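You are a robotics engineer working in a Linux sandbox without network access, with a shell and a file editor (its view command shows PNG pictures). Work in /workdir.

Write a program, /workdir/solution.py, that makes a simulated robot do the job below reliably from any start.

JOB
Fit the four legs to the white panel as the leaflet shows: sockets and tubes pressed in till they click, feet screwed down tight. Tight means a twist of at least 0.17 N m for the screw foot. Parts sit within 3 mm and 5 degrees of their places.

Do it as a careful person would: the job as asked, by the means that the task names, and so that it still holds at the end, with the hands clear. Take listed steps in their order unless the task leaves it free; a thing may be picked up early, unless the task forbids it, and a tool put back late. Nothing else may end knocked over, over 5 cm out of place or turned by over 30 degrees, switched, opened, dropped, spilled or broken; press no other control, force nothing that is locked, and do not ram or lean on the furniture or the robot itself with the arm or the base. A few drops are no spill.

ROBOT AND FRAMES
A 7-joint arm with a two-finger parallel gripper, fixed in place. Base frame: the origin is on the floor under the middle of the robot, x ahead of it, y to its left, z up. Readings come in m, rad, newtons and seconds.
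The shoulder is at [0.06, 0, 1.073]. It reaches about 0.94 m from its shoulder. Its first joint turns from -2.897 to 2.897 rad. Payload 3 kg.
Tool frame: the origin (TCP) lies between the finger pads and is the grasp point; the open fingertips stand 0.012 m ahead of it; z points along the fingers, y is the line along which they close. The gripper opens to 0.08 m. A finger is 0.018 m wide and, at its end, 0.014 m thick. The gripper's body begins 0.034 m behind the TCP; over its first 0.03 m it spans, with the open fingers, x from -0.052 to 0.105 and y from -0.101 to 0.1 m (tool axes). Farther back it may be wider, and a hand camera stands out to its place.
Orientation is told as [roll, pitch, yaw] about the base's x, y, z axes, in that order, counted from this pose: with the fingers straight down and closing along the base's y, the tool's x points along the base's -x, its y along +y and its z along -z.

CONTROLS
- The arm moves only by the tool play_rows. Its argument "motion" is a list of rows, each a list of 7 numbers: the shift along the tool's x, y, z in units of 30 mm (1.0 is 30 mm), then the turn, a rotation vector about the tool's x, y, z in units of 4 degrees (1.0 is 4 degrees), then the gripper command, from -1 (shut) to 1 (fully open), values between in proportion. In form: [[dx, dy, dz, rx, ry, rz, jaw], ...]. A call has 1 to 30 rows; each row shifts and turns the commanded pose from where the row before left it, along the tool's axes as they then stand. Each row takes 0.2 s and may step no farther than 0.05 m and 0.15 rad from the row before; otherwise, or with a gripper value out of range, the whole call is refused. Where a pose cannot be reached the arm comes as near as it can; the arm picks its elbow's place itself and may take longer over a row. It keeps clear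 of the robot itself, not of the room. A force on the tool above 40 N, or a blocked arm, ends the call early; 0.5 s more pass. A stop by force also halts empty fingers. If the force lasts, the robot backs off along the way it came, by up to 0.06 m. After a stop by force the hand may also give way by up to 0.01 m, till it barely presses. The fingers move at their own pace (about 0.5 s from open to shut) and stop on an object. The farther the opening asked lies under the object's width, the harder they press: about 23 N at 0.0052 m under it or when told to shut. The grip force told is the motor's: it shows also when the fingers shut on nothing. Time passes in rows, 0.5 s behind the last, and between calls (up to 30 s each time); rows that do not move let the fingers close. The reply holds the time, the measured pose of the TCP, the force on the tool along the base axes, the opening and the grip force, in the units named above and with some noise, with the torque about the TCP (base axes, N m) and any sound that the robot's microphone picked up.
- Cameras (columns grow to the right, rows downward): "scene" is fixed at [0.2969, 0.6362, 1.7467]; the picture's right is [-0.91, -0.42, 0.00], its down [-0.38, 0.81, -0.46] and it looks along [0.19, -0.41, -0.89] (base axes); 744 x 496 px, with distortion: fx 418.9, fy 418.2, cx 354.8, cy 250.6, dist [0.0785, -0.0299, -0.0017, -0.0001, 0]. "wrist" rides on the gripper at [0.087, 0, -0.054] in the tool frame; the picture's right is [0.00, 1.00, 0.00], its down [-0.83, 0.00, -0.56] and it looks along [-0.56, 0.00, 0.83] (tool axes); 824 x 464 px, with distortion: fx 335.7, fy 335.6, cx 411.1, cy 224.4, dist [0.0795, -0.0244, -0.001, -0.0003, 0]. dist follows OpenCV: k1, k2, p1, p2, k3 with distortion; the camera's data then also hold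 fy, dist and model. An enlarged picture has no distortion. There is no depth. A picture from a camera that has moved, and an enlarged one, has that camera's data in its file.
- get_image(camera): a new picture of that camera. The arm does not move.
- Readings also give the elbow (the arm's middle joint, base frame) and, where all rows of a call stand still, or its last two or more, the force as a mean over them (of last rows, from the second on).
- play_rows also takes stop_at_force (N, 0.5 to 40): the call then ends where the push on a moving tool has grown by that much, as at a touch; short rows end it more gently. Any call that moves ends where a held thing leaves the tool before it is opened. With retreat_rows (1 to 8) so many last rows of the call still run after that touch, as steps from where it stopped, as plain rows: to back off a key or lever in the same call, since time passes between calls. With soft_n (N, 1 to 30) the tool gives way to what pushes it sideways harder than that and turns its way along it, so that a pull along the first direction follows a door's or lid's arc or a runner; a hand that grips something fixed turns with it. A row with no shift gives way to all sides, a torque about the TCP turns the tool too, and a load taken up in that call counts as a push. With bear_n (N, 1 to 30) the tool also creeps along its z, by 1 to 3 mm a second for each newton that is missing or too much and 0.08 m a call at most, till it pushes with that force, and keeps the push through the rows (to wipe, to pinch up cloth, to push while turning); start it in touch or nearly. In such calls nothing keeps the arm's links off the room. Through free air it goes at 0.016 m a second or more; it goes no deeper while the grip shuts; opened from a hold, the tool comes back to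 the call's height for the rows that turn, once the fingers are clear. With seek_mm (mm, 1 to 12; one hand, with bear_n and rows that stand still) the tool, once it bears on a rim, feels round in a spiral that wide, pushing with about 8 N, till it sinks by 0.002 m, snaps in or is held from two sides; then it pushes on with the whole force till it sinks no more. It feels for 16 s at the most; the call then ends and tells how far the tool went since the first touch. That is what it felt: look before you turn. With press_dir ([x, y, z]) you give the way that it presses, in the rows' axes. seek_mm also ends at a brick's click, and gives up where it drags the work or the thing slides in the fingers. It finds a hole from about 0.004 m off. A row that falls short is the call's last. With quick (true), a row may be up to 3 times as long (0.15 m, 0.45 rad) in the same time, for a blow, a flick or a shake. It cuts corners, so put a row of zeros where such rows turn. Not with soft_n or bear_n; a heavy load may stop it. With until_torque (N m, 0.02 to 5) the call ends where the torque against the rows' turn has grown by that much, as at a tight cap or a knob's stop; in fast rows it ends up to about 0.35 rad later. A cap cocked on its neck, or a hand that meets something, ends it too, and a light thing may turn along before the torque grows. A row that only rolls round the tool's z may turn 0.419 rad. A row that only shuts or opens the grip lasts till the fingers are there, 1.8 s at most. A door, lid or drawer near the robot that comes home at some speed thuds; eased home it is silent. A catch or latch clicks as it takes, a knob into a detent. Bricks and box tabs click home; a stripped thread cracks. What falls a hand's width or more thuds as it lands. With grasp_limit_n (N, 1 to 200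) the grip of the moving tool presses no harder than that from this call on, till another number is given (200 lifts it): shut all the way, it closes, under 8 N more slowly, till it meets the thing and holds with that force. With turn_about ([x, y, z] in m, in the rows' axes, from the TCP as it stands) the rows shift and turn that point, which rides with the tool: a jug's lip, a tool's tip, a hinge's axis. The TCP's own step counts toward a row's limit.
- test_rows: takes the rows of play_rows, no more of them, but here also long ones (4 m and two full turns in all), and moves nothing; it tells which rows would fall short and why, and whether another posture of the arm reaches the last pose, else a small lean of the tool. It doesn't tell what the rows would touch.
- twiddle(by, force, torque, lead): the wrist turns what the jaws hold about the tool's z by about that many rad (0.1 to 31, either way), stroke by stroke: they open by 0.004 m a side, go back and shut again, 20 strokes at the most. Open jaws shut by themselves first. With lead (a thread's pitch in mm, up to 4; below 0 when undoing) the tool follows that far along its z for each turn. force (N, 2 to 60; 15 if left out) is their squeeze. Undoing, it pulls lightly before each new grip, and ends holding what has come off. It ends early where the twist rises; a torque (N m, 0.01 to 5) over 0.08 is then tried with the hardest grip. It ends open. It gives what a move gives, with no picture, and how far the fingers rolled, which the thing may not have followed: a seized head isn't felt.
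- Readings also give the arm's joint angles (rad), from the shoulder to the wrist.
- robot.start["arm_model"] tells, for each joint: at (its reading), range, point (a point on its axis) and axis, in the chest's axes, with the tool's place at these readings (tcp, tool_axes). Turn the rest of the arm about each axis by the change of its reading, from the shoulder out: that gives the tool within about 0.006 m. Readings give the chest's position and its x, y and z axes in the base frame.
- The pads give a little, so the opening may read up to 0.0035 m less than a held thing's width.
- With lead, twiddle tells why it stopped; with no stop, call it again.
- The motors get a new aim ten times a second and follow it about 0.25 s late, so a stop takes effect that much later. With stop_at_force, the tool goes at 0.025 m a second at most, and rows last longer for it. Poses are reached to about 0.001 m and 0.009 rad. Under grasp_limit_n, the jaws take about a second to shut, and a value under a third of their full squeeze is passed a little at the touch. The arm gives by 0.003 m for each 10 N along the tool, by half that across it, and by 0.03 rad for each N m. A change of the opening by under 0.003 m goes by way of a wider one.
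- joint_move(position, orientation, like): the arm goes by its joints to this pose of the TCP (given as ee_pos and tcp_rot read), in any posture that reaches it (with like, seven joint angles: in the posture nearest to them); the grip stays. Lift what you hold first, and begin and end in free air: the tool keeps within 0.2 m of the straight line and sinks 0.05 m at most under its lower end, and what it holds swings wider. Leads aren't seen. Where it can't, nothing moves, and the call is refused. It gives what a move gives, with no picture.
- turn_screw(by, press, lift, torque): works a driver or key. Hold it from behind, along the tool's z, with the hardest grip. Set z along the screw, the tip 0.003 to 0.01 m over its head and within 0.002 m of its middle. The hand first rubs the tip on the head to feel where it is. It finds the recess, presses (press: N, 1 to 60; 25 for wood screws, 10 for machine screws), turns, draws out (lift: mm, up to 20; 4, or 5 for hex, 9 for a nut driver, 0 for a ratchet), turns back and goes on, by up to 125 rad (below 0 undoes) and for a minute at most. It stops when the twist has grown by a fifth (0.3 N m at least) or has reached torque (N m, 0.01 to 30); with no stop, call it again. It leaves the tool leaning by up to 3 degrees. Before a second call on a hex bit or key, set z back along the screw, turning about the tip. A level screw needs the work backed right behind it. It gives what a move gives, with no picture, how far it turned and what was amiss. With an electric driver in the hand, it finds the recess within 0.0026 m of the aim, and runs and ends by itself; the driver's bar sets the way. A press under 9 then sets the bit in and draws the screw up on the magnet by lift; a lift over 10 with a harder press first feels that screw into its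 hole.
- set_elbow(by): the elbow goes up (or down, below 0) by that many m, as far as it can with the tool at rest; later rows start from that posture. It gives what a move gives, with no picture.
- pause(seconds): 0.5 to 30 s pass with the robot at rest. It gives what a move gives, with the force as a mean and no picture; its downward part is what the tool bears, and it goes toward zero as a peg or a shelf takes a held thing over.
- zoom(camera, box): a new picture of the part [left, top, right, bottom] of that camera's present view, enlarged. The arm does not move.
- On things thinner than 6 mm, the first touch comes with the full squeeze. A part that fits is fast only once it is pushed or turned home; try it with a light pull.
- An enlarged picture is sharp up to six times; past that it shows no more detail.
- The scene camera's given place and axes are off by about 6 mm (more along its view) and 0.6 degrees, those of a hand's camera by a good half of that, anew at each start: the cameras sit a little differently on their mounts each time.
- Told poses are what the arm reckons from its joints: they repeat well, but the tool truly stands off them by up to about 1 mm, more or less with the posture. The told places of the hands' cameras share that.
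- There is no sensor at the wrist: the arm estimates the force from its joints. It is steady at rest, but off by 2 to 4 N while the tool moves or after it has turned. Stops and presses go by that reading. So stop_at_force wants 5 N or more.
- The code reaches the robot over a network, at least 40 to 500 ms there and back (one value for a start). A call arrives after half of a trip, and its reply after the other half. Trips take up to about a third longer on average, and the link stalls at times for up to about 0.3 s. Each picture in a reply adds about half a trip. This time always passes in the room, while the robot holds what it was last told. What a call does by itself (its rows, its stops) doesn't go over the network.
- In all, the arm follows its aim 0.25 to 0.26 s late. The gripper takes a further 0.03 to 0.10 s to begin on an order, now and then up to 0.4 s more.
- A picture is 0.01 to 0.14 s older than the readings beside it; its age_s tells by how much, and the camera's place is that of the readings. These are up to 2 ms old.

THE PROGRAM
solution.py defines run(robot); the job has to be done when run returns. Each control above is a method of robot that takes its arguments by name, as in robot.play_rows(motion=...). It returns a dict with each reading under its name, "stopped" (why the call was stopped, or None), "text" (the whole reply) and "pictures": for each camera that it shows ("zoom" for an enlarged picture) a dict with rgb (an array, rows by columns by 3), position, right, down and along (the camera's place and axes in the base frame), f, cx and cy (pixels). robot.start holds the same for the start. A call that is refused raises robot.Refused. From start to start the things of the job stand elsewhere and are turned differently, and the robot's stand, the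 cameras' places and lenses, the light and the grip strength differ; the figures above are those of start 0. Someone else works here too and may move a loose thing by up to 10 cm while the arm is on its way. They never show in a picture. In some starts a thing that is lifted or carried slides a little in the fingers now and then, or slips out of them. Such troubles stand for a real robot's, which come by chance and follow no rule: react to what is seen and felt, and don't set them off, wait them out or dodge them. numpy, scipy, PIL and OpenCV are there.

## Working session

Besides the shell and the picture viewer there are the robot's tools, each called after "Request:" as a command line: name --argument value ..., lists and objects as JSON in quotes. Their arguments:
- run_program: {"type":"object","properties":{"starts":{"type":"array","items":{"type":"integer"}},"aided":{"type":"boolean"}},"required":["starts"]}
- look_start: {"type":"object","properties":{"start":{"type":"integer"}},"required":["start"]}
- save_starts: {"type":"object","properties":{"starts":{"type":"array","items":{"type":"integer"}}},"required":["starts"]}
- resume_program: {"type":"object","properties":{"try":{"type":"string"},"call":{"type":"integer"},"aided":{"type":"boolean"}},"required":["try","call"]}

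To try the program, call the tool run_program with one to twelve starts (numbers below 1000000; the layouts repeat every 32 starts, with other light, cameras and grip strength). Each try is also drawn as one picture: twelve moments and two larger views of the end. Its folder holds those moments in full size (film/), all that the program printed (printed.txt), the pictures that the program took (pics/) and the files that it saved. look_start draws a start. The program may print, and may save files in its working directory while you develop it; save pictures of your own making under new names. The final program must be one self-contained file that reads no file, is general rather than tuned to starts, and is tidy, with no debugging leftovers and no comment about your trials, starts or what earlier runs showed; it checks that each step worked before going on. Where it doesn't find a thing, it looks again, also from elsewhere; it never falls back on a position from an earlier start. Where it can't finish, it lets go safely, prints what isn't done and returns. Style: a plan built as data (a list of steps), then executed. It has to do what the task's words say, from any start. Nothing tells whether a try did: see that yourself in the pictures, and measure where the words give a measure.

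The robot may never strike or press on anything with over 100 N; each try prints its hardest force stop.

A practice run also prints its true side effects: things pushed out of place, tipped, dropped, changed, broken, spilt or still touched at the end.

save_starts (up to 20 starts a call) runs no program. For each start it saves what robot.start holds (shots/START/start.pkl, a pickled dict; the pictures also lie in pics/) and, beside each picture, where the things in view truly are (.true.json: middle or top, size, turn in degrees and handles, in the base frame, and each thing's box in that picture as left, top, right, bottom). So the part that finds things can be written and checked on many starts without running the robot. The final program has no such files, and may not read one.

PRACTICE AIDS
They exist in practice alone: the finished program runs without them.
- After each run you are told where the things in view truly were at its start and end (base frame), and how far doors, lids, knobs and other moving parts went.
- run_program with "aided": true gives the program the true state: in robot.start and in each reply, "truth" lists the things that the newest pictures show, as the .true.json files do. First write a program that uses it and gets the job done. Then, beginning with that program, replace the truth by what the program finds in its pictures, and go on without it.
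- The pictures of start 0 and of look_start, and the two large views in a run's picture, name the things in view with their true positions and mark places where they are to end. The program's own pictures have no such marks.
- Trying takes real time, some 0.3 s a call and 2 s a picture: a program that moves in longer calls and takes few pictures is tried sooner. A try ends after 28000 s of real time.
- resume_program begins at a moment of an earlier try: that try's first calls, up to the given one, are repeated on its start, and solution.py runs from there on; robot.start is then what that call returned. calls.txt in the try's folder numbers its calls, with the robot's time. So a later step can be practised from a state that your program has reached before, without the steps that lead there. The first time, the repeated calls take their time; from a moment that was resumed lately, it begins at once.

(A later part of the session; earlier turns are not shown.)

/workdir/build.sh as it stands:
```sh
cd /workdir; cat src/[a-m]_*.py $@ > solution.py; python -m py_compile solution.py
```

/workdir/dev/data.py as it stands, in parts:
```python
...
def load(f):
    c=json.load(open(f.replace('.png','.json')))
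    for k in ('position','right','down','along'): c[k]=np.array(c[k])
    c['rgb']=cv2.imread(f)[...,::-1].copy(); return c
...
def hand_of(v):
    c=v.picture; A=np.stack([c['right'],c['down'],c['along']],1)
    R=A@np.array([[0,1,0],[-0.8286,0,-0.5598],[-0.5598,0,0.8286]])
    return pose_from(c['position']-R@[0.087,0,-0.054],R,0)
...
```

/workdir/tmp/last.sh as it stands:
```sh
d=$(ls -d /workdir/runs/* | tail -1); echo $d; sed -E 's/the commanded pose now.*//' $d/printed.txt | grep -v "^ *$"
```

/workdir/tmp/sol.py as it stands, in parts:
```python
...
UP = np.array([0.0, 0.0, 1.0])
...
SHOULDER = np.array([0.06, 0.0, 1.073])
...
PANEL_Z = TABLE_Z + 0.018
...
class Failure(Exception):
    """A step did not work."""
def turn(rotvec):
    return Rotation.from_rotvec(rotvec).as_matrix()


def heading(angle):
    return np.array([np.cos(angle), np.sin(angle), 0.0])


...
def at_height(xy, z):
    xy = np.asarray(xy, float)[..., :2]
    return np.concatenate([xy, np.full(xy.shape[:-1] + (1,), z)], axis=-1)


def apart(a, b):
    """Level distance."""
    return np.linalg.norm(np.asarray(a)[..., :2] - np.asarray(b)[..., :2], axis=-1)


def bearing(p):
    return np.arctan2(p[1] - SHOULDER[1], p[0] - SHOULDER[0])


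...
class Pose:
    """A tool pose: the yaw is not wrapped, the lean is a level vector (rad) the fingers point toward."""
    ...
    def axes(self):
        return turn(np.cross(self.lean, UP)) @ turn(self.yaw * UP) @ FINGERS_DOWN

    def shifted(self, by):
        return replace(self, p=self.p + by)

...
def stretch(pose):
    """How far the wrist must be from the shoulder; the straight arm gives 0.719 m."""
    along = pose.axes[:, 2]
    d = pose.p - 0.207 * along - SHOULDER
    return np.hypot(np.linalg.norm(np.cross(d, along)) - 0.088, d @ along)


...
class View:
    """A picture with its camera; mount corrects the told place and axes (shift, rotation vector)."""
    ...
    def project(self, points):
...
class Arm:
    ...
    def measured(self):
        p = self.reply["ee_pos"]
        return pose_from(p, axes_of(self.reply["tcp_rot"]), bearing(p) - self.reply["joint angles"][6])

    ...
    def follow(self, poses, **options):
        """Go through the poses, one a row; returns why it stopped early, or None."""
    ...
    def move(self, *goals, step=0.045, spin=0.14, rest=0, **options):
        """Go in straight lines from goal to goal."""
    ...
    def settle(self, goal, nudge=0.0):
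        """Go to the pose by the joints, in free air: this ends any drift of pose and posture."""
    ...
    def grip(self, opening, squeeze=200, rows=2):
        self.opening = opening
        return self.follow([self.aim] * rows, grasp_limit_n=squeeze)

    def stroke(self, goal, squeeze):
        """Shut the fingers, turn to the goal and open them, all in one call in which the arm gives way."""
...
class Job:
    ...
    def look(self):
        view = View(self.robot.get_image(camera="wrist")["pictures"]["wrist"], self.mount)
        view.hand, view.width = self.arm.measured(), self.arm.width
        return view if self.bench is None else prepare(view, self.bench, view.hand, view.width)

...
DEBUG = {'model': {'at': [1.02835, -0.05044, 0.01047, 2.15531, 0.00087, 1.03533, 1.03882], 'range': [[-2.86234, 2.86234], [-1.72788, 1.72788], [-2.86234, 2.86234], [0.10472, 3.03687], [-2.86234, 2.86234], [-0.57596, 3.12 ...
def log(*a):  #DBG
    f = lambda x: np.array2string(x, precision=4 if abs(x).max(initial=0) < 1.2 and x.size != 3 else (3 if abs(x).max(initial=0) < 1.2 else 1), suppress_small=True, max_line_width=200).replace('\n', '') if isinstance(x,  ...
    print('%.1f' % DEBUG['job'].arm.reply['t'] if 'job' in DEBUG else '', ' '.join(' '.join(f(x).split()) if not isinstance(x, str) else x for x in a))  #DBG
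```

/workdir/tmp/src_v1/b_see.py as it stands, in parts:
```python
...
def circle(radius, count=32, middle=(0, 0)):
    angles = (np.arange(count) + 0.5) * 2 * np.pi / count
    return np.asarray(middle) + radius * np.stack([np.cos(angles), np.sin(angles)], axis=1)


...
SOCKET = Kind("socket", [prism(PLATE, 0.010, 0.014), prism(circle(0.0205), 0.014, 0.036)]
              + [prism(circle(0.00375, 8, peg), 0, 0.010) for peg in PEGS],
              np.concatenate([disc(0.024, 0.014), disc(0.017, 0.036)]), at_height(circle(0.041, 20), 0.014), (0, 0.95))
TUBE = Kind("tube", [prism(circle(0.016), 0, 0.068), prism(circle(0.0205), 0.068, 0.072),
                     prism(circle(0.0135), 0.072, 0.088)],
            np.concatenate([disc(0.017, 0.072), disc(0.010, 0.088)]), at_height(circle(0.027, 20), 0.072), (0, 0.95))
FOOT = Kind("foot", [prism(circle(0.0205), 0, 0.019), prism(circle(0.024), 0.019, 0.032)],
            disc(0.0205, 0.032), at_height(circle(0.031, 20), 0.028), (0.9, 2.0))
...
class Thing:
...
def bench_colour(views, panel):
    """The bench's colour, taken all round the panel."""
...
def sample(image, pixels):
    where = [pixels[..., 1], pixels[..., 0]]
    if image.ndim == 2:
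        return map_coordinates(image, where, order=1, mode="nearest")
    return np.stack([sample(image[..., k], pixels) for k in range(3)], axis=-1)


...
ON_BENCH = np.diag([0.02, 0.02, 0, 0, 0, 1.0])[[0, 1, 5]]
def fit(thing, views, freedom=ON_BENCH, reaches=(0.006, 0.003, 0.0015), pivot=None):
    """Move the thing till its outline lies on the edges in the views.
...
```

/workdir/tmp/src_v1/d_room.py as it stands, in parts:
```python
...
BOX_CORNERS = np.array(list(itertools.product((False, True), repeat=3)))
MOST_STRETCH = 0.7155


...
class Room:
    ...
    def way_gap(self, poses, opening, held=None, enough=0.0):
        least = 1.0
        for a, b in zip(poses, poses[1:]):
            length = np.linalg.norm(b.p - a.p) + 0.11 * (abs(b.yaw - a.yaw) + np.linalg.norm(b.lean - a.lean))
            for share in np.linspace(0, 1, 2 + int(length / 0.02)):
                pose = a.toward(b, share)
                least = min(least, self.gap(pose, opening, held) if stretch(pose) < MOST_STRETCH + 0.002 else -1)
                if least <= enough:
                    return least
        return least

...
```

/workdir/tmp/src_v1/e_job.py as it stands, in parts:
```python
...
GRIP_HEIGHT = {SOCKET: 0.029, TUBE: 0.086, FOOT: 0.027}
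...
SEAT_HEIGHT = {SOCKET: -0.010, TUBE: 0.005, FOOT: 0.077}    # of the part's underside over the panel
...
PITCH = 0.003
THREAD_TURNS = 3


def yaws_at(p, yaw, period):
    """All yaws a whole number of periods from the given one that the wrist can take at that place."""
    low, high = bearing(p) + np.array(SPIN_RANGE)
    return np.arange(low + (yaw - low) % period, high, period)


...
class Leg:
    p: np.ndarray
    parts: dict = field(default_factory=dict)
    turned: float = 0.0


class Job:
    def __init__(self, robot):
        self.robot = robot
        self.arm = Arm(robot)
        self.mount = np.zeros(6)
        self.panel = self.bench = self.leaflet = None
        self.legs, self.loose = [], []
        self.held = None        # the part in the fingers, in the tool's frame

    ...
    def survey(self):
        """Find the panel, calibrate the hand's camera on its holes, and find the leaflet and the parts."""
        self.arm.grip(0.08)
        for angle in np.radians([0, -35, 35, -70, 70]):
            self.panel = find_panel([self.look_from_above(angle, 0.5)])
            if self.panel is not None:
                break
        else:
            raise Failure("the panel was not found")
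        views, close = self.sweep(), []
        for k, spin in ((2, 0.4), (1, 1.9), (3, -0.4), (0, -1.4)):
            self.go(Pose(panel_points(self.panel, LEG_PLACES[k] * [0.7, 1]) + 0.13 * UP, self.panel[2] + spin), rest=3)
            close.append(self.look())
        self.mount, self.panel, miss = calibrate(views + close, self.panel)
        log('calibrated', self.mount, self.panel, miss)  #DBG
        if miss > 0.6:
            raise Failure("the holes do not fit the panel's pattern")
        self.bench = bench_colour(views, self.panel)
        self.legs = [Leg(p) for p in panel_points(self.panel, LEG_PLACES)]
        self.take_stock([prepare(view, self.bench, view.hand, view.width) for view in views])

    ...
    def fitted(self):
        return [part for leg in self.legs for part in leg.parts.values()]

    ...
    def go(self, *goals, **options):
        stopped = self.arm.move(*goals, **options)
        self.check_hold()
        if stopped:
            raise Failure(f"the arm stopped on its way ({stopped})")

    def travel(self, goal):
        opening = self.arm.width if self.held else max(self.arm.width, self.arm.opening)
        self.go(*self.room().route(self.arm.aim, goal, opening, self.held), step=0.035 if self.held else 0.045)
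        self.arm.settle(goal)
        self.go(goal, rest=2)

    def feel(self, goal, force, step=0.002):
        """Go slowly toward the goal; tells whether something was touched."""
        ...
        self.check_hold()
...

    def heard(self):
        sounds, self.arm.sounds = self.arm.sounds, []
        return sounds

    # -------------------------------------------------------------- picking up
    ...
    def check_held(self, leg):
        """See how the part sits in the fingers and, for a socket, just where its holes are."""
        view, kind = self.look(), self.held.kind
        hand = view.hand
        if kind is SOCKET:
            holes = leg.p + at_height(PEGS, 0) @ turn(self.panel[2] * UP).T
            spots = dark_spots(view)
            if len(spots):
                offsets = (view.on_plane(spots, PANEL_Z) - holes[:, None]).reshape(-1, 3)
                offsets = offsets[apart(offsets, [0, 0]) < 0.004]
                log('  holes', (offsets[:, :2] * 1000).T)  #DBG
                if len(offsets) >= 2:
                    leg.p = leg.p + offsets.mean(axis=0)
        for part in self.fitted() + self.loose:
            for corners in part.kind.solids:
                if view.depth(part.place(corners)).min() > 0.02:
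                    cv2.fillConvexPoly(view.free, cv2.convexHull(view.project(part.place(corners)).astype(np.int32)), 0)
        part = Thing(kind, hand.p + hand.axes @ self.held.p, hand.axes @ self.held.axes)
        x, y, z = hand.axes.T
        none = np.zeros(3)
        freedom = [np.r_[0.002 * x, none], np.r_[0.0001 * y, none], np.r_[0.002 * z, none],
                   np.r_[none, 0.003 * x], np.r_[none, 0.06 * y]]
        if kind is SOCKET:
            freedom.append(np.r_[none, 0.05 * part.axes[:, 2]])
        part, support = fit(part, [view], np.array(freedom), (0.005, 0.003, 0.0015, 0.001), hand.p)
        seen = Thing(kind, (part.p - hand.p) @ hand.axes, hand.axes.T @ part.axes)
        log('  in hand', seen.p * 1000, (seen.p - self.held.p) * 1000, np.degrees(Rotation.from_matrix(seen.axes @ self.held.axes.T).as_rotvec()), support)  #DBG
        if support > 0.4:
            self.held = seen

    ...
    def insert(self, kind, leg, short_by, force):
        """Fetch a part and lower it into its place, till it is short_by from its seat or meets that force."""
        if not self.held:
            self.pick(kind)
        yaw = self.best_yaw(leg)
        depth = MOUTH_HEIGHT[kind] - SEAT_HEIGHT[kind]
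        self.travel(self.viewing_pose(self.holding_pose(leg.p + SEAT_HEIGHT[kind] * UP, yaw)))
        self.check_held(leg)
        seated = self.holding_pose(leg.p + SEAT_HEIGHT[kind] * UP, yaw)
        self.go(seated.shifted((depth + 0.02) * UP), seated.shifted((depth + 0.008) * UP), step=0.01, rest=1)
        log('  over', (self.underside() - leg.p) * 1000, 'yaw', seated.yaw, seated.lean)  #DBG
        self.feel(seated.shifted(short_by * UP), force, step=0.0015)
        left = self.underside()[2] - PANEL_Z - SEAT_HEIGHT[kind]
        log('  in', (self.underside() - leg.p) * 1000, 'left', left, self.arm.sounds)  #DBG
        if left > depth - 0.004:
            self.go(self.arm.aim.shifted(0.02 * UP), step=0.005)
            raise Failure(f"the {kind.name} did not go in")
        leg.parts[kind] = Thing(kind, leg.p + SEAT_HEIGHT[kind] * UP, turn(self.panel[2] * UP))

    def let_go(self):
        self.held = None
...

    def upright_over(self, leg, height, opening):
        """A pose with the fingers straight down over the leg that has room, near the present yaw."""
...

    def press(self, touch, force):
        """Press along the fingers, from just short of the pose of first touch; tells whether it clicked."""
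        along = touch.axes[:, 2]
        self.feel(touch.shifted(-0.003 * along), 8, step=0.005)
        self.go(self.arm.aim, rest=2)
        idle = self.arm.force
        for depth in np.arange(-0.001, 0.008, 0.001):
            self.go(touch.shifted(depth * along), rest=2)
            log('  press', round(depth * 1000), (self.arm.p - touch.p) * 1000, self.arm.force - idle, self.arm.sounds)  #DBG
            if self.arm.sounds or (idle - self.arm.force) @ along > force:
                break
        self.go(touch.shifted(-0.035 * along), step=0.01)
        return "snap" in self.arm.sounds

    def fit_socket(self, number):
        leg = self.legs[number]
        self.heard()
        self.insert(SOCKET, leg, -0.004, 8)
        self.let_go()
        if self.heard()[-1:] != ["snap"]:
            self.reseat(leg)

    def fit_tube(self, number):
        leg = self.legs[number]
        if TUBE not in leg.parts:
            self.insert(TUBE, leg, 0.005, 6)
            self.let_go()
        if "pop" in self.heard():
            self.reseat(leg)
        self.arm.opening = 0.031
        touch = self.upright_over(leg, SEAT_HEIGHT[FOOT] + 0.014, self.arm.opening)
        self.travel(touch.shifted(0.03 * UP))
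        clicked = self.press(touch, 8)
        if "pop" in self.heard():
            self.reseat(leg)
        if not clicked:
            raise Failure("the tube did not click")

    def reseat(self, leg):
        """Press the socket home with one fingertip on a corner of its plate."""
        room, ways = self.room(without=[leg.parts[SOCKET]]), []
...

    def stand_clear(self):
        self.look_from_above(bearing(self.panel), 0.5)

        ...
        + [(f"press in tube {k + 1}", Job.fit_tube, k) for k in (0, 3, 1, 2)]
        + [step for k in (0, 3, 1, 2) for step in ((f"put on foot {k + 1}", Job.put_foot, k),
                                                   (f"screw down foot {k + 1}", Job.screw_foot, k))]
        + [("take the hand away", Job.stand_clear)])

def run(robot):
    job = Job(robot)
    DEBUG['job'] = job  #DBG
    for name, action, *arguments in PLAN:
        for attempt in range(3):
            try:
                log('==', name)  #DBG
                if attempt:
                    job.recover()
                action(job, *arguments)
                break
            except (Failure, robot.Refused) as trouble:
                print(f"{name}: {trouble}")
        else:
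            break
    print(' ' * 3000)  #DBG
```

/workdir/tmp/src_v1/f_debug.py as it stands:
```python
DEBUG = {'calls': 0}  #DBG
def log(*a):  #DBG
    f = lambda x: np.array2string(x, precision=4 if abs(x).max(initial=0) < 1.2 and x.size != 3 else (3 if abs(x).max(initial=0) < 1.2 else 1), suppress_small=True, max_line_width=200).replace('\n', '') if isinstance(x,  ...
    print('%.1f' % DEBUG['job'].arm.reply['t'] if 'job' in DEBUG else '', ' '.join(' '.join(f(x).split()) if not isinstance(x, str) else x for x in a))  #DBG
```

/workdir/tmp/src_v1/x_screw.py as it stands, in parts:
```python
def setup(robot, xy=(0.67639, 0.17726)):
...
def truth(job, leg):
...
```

```bash
cd /workdir; python - <<'E'
p='/workdir/src/d_room.py'; s=open(p).read()
s=s.replace("MOST_STRETCH = 0.7155\n","LEAST_STRETCH, MOST_STRETCH = 0.218, 0.7155\n")
s=s.replace('''                least = min(least, self.gap(pose, opening, held) if stretch(pose) < MOST_STRETCH + 0.002 else -1)
''','''                reached = LEAST_STRETCH < stretch(pose) < MOST_STRETCH + 0.002
                least = min(least, self.gap(pose, opening, held) if reached else -1)
''')
open(p,'w').write(s)

p='/workdir/src/b_see.py'; s=open(p).read()
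s+='''

def rim_offset(view, middle, yaw):
    """How far a foot's ribbed rim lies off that middle, along and across the hand's view, and how sure that is."""
    angles, radii = np.radians(np.arange(-95, 95.1, 0.5)), np.arange(0.020, 0.029, 0.00005)
    rays = np.array([heading(yaw + angle) for angle in angles])
    colour = sample(cv2.GaussianBlur(view.rgb, (0, 0), 1), view.project(middle + radii[:, None] * rays[:, None]))
    edge = radii[2:-2][np.linalg.norm(colour[:, 4:] - colour[:, :-4], axis=2).argmax(axis=1)]
    waves = np.stack([wave(n * angles) for n in (1, 16) for wave in (np.cos, np.sin)] + [angles * 0 + 1], axis=1)
    best = least_squares(lambda x: waves @ x - 1000 * edge, [0, 0, 0, 0, 24], loss="cauchy", f_scale=0.15)
    return best.x[0] / 1000, best.x[1] / 1000, (abs(best.fun) < 0.3).mean()
'''
open(p,'w').write(s)

p='/workdir/src/e_job.py'; s=open(p).read()
s=s.replace('''    turned: float = 0.0
''','''    clicks: int = 0         # of its joints, how many have clicked and not come apart since
    turned: float = 0.0
    tight: bool = False
''')
s=s.replace('''THREAD_TURNS = 3
''','''THREAD_TURNS = 3
STROKE = 4.6
''')
s=s.replace('''        for part in self.fitted() + self.loose:
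            for corners in part.kind.solids:
                if view.depth''','''        else:
            socket = replace(leg.parts[SOCKET], p=leg.p + SEAT_HEIGHT[SOCKET] * UP)
            socket, support = fit(socket, [view], 0.1 * ON_BENCH[:2], (0.003, 0.0015, 0.001))
            log('  socket', (socket.p - leg.p)[:2] * 1000, support)  #DBG
            if support > 0.3:
                leg.p = at_height(socket.p, PANEL_Z)
        for part in self.fitted() + self.loose:
            for corners in part.kind.solids:
                if view.depth''')
s=s.replace('''See how the part sits in the fingers and, for a socket, just where its holes are.''','''See just where the leg's place is and how the part sits in the fingers.''')
s=s.replace('''    def heard(self):
        sounds, self.arm.sounds = self.arm.sounds, []
        return sounds
''','''    def all_clicked(self, leg):
        """Put the latest sounds down to this leg; tells whether its socket and tube are fast."""
        sounds, self.arm.sounds = self.arm.sounds, []
        leg.clicks += sounds.count("snap") - sounds.count("pop")
        if sounds: log('  sounds', sounds, leg.clicks)  #DBG
        return leg.clicks >= min(len(leg.parts), 2)
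''')
a=s.index('    def press(self, touch, force):'); b=s.index('    def stand_clear(self):')
s=s[:a]+'''    def press(self, touch, force):
        """Press along the fingers, from just short of the pose of first touch, till it clicks."""
        along = touch.axes[:, 2]
        self.feel(touch.shifted(-0.003 * along), 8, step=0.005)
        self.go(self.arm.aim, rest=2)
        idle = self.arm.force
        for depth in np.arange(-0.001, 0.008, 0.001):
            self.go(touch.shifted(depth * along), rest=2)
            if self.arm.sounds or (idle - self.arm.force) @ along > force:
                break
        log('  press', round(depth * 1000), (self.arm.p - touch.p) * 1000, self.arm.force - idle, self.arm.sounds)  #DBG
        self.go(touch.shifted(-0.035 * along), step=0.01)

    def press_top(self, leg):
        """Press the leg straight down: on the socket's rim, the tube's flange or the foot."""
        self.arm.opening, height = {1: (0.031, 0.039), 2: (0.031, 0.091), 3: (0.02, 0.122)}[len(leg.parts)]
        touch = self.upright_over(leg, height + (FOOT in leg.parts) * self.lead_left(leg), self.arm.opening)
        self.travel(touch.shifted(0.03 * UP))
        self.press(touch, 8)

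    def press_corner(self, leg, choice):
        """Press the socket home with one fingertip on a corner of its plate."""
        room, corners = self.room(without=[leg.parts[SOCKET]]), []
        for angle in self.panel[2] + np.pi / 4 + np.arange(4) * np.pi / 2:
            ways = []
            for yaw, tilt, side in itertools.product(yaws_at(leg.p, angle, 2 * np.pi), (0.3, 0.45), (1, -1)):
                pose = Pose(leg.p + 0.004 * UP - 0.032 * heading(angle), yaw, tilt * heading(angle))
                pose = pose.shifted(-pose.axes @ [0, side * 0.047, 0.012])
                back = pose.shifted(-0.15 * pose.axes[:, 2])
                gap = room.way_gap([pose, back], 0.08)
                if gap > 0.001:
                    ways.append((min(gap, 0.01) + 0.002 * pose.lean @ heading(bearing(leg.p)), pose, back))
            corners += sorted(ways, key=lambda way: way[0])[-1:]
        if not corners:
            raise Failure("there is no room to press the socket home")
        gap, pose, back = sorted(corners, key=lambda way: -way[0])[choice % len(corners)]
        log('corner', len(corners), gap)  #DBG
        self.arm.opening = 0.08
        self.travel(back)
        self.press(pose.shifted(-0.002 * pose.axes[:, 2]), 10)
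        self.go(back, step=0.02)

    def secure(self, leg):
        """Press on the leg till every joint of it has clicked."""
        for attempt in range(8):
            if self.all_clicked(leg):
                return
            self.set_elbow(out=False)
            if attempt % 2:
                self.press_corner(leg, attempt // 2)
            else:
                self.press_top(leg)
        if not self.all_clicked(leg):
            raise Failure("it did not click")

    def fit_socket(self, number):
        leg = self.legs[number]
        if SOCKET not in leg.parts:
            self.insert(SOCKET, leg, -0.004, 8)
        self.secure(leg)

    def fit_tube(self, number):
        leg = self.legs[number]
        if TUBE not in leg.parts:
            self.insert(TUBE, leg, 0.005, 7)
        self.secure(leg)

    def put_foot(self, number):
        leg = self.legs[number]
        self.insert(FOOT, leg, self.lead_left(leg) + 0.0025, 6)
        self.all_clicked(leg)

    # -------------------------------------------------------------- screwing

    def set_elbow(self, out):
        """With the elbow out to the side the arm does not sag sideways while it gives way."""
        if out != self.arm.elbow_out:
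            ahead = bearing(self.panel)
            high = Pose(at_height(SHOULDER + 0.45 * heading(ahead), 1.0), ahead)
            self.travel(high)
            self.arm.elbow_out = out
            self.arm.settle(high)

    def lead_left(self, leg, by=0.0):
        return PITCH * max(0.0, THREAD_TURNS - (leg.turned + by) / (2 * np.pi))

    def on_foot(self, leg, by=0.0):
        """The pose that grips the foot, that far into a stroke."""
        first = bearing(leg.p) + np.interp(apart(leg.p, SHOULDER), [0.45, 0.75], [2.35, 2.75])
        return Pose(leg.p + (SEAT_HEIGHT[FOOT] + GRIP_HEIGHT[FOOT] + self.lead_left(leg, by)) * UP, first - by)

    def see_rim(self):
        """How far the rim of the foot between the open fingers lies off the place it should have there."""
        hand, top = self.arm.measured(), self.arm.aim.p + 0.005 * UP
        around = self.first_view.hand.p + at_height(circle(0.03), -0.005) @ self.first_view.hand.axes.T
        pixels = np.clip(self.first_view.project(around), 0, self.first_view.size - 1).round()
        box = np.r_[pixels.min(axis=0), pixels.max(axis=0)].astype(int).tolist()
        view = View(self.robot.zoom(camera="wrist", box=box)["pictures"]["zoom"], self.mount)
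        return rim_offset(view, top, hand.yaw)

    def centre_on_foot(self, leg):
        """Bring the open fingers down round the foot and find its axis from several sides."""
        arm, turns = self.arm, (3.9, 2.6, 1.3, 0)
        self.set_elbow(out=True)
        arm.opening = 0.07
        pose = replace(self.on_foot(leg), yaw=self.on_foot(leg, turns[0]).yaw)
        self.travel(pose.shifted(0.09 * UP))
        self.go(pose.shifted(0.04 * UP))
        arm.settle(arm.aim)
        if self.feel(pose, 8, step=0.005):
            raise Failure("the hand met something on its way down to the foot")
        terms, offsets = [], []
        for by in turns:
            yaw = self.on_foot(leg, by).yaw
            arm.settle(replace(pose, yaw=yaw))
            along, across, sure = self.see_rim()
            log('  rim', along * 1000, across * 1000, sure, 'gap', self.room(without=leg.parts.values()).gap(arm.aim, 0.07))  #DBG
            if sure > 0.5:
                terms.append([-np.sin(yaw), np.cos(yaw), 1])
                offsets.append(across)
        if len(offsets) < 3:
            raise Failure("the foot's rim was not seen")
        shift = np.linalg.lstsq(terms, offsets, rcond=None)[0]
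        log('  centre', shift * 1000)  #DBG
        leg.p = leg.p + at_height(shift, 0)

    def line_up(self, pose):
        """Each move ends a little off: repeat it till the fingers stand round the foot's axis."""
        self.arm.opening = 0.07
        self.arm.grip(0.07)
        for attempt in range(12):
            self.arm.settle(pose, 0.003 * (attempt % 6) - 0.01)
            if apart(self.arm.p, pose.p) < 0.00025 + 0.00004 * max(0, attempt - 4):
                break
        log('  lined up', attempt, (self.arm.p - pose.p) * 1000, self.arm.reply['elbow'][2], apart(pose.p, SHOULDER))  #DBG
        self.arm.grip(0.058)

    def tighten(self, leg):
        """Turn the foot in small steps till it stops; tells whether it took well over the twist asked for."""
        arm = self.arm
        self.line_up(self.on_foot(leg))
        arm.opening = 0
        arm.follow([arm.aim] * 5, grasp_limit_n=14, soft_n=30)
        for by in np.arange(0.08, STROKE, 0.08):
            arm.move(self.on_foot(leg, by), spin=0.04, soft_n=30)
            twist = arm.reply["moment"][2]
            DEBUG.setdefault('tw', []).append(twist)  #DBG
            if twist > 0.42:
                break
        leg.turned += by
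        arm.opening = 0.07
        arm.follow([arm.aim] * 3, soft_n=30)
        log('  tighten', leg.turned, DEBUG.pop('tw')[-14:], arm.reply["moment"][2], arm.sounds)  #DBG
        return twist - max(arm.reply["moment"][2], 0.1) > 0.25

    def screw_foot(self, number):
        leg = self.legs[number]
        if not leg.tight:
            self.centre_on_foot(leg)
            while self.lead_left(leg, STROKE) > 0:
                self.line_up(self.on_foot(leg))
                stopped = self.arm.stroke(self.on_foot(leg, STROKE).shifted(-0.0005 * UP), squeeze=4)
                leg.turned += self.on_foot(leg).yaw - self.arm.aim.yaw
                log('  stroke', leg.turned, (self.arm.p - leg.p) * 1000, self.arm.reply['elbow'][2], self.arm.reply['moment'][2], self.arm.sounds, stopped)  #DBG
                if stopped:
                    raise Failure(f"the arm stopped while turning the foot ({stopped})")
            leg.tight = self.tighten(leg) or self.tighten(leg)
            self.go(self.arm.aim.shifted(0.04 * UP), step=0.01)
        if not leg.tight:
            raise Failure("the foot did not come tight")
        self.secure(leg)

'''+s[b:]
s=s.replace('''        leg.parts[kind] = Thing(kind, leg.p + SEAT_HEIGHT[kind] * UP, turn(self.panel[2] * UP))
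''','''        leg.parts[kind] = Thing(kind, leg.p + SEAT_HEIGHT[kind] * UP, turn(self.panel[2] * UP))
        self.let_go()
''')
s=s.replace('''        self.bench = bench_colour(views, self.panel)
''','''        self.bench, self.first_view = bench_colour(views, self.panel), views[0]
''')
s=s.replace("self.panel = self.bench = self.leaflet = None","self.panel = self.bench = self.leaflet = self.first_view = None")
s=s.replace('''        + [step for k in (0, 3, 1, 2) for step in ((f"put on foot {k + 1}", Job.put_foot, k),
                                                   (f"screw down foot {k + 1}", Job.screw_foot, k))]
''','''        + [(f"put on foot {k + 1}", Job.put_foot, k) for k in (0, 3, 1, 2)]
        + [(f"screw down foot {k + 1}", Job.screw_foot, k) for k in (2, 1, 0, 3)]
''')
s=s.replace("for attempt in range(3):\n            try:","for attempt in range(4):\n            try:")
open(p,'w').write(s)
E
bash build.sh; grep -n "set_mount" src/*.py; python - <<'E'
exec(open('/workdir/dev/data.py').read())
m=np.array([-0.0004, 0.0017, -0.0047, -0.0033, -0.0018, 0.0014])
v=View(load(f'/workdir/runs/028_start1/pics/129_wrist.png'),m); h=hand_of(v)
px=v.project(h.p+at_height(circle(0.03),-0.005)@h.axes.T); print(px.min(0),px.max(0))
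px=v.project(h.p+np.array([[0.004,0.03,-0.005],[0.004,-0.03,-0.005],[-0.03,0,-0.005]])@h.axes.T); print(px)
E
```

```text
src/a_base.py:102:        self.set_mount(mount)
src/a_base.py:104:    def set_mount(self, mount):
src/a_base.py:189:            view.set_mount(x[:6])
src/a_base.py:196:                view.set_mount(x[:6])
[302.9222 302.6109] [523.9967 432.9968]
[[525.237  370.7995]
 [301.6981 370.9162]
 [413.2221 433.2125]]
```

```bash
cd /workdir; cat > tmp/e.py <<'E'
def run(robot):
    job, arm, leg = setup(robot, (0.6758, 0.1776)); leg.clicks = 2
    job.mount = np.array([-0.0004, 0.0017, -0.0047, -0.0033, -0.0018, 0.0014]); job.bench = np.array([107., 96, 81])
    job.first_view = job.look()
    job.screw_foot(0)
    log(truth(job, leg), arm.sounds)
    job.stand_clear()
    print(' ' * 3000)
E
bash build.sh src/x_screw.py tmp/e.py
```

```text
(no output)
```

Request:
resume_program --try "028_start1" --call 230 --aided true

```text
start 1: the program ran to its end; ended at 594 s after 101 calls; force stops 0; side effects: none; picture: runs/067_start1/film.png
truly, at the start (base frame, m): leg socket middle [0.498, 0.498, 0.758], turned -14.0 degrees; leg tube middle [0.65, -0.367, 0.784], turned 4.0 degrees; screw foot middle [0.633, -0.475, 0.756], turned 21.0 degrees; leg socket middle [0.716, 0.484, 0.758], turned 97.0 degrees; leg tube middle [0.728, -0.341, 0.784], turned -26.0 degrees; screw foot middle [0.531, -0.194, 0.756], turned 174.0 degrees; leg socket middle [0.697, 0.349, 0.758], turned 83.0 degrees; leg tube middle [0.815, -0.154, 0.784], turned -96.0 degrees; screw foot middle [0.454, -0.366, 0.756], turned -66.0 degrees; leg socket middle [0.475, 0.362, 0.758], turned 152.0 degrees; leg tube middle [0.641, -0.26, 0.784], turned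 -145.0 degrees; screw foot middle [0.44, -0.189, 0.756], turned -14.0 degrees
truly, at the end (base frame, m): leg socket middle [0.515, -0.078, 0.766], turned -90.0 degrees; leg tube middle [0.675, 0.178, 0.807], turned -35.0 degrees; screw foot middle [0.633, -0.475, 0.756], turned 21.0 degrees; leg socket middle [0.515, 0.178, 0.766], turned 90.0 degrees; leg tube middle [0.515, 0.178, 0.807], turned -41.0 degrees; screw foot middle [0.531, -0.194, 0.756], turned 174.0 degrees; leg socket middle [0.675, 0.178, 0.766], turned -91.0 degrees; leg tube middle [0.515, -0.078, 0.807], turned -82.0 degrees; screw foot middle [0.675, 0.178, 0.851], turned -90.0 degrees; leg socket middle [0.675, -0.078, 0.766], turned 180.0 degrees; leg tube middle [0.675, -0.078, 0.807], turned -3.0 degrees; screw foot middle [0.44, -0.189, 0.756], turned -14.0 degrees; bottom panel middle [0.595, 0.05, 0.749], turned -90.0 degrees; leaflet middle [0.861, 0.115, 0.873], turned -88.0 degrees
```

```bash
cd /workdir; bash tmp/last.sh
```

```text
/workdir/runs/067_start1
417.9   rim -0.1047 0.1076 0.8136 gap 0.06495
420.9   rim -0.5613 0.424 0.7244 gap 0.07429
423.9   rim 0.4393 0.4572 0.9501 gap 0.06317
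427.0   rim 1.382 -0.1385 0.6667 gap 0.05854
427.0   centre [-0.264 0.3 0.129]
429.4   lined up 0 [ 0.064 -0.1 0.2 ] 1.144 0.6407
438.7   stroke 4.6 [ -0.2 0.5 110.1] 1.144 -0.01 [] None
453.8   lined up 7 [0.164 0.3 0.596] 1.144 0.6407
462.6   stroke 9.2 [ -0.4 0.3 108. ] 1.144 -0.29 [] None
472.0   lined up 1 [-0.136 0.2 0.093] 1.146 0.6407
480.9   stroke 13.8 [ 0.1 -0.1 106.3] 1.145 -0.13 ['pop'] None
494.9   lined up 6 [-0.236 0.2 0.089] 1.144 0.6407
504.4   stroke 18.4 [ -0.2 0.2 103.6] 1.144 -0.13 ['pop'] None
519.5   lined up 7 [-0.336 0.1 0.085] 1.143 0.6407
533.5   tighten 19.04 [0.11, 0.13, 0.26, 0.17, 0.22, 0.27, 0.41, 0.57] 0 ['pop']
535.0   sounds ['pop'] 1
565.6   press 5 [0.564 0.3 0.2 ] [-3.1 -0.8 9.7] []
567.1 corner 3 0.004527
585.5   press 2 [0.113 0.509 0.525] [-0.6 -0.5 5.3] ['snap']
589.0   sounds ['snap'] 2
589.0 [('tube', -35.0, 0.851), ('cket', -91.0, 0.784), ('foot', -90.0, 0.867)] []
```

```bash
cd /workdir; cat >> src/f_debug.py <<'E'
def log_truth(job):  #DBG
    r = job.robot.get_image(camera='scene'); r['pictures']['scene']['rgb']  #DBG
    log('TRUTH', [(t['name'][-4:], *t['centre'], t['tilt']) for t in r.get('truth', [])])  #DBG
E
python - <<'E'
p='/workdir/src/e_job.py'; s=open(p).read()
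s=s.replace('''                print(f"{name}: {trouble}")
''','''                print(f"{name}: {trouble}")
                log_truth(job)  #DBG
''')
open(p,'w').write(s)
E
bash build.sh
```

```text
(no output)
```

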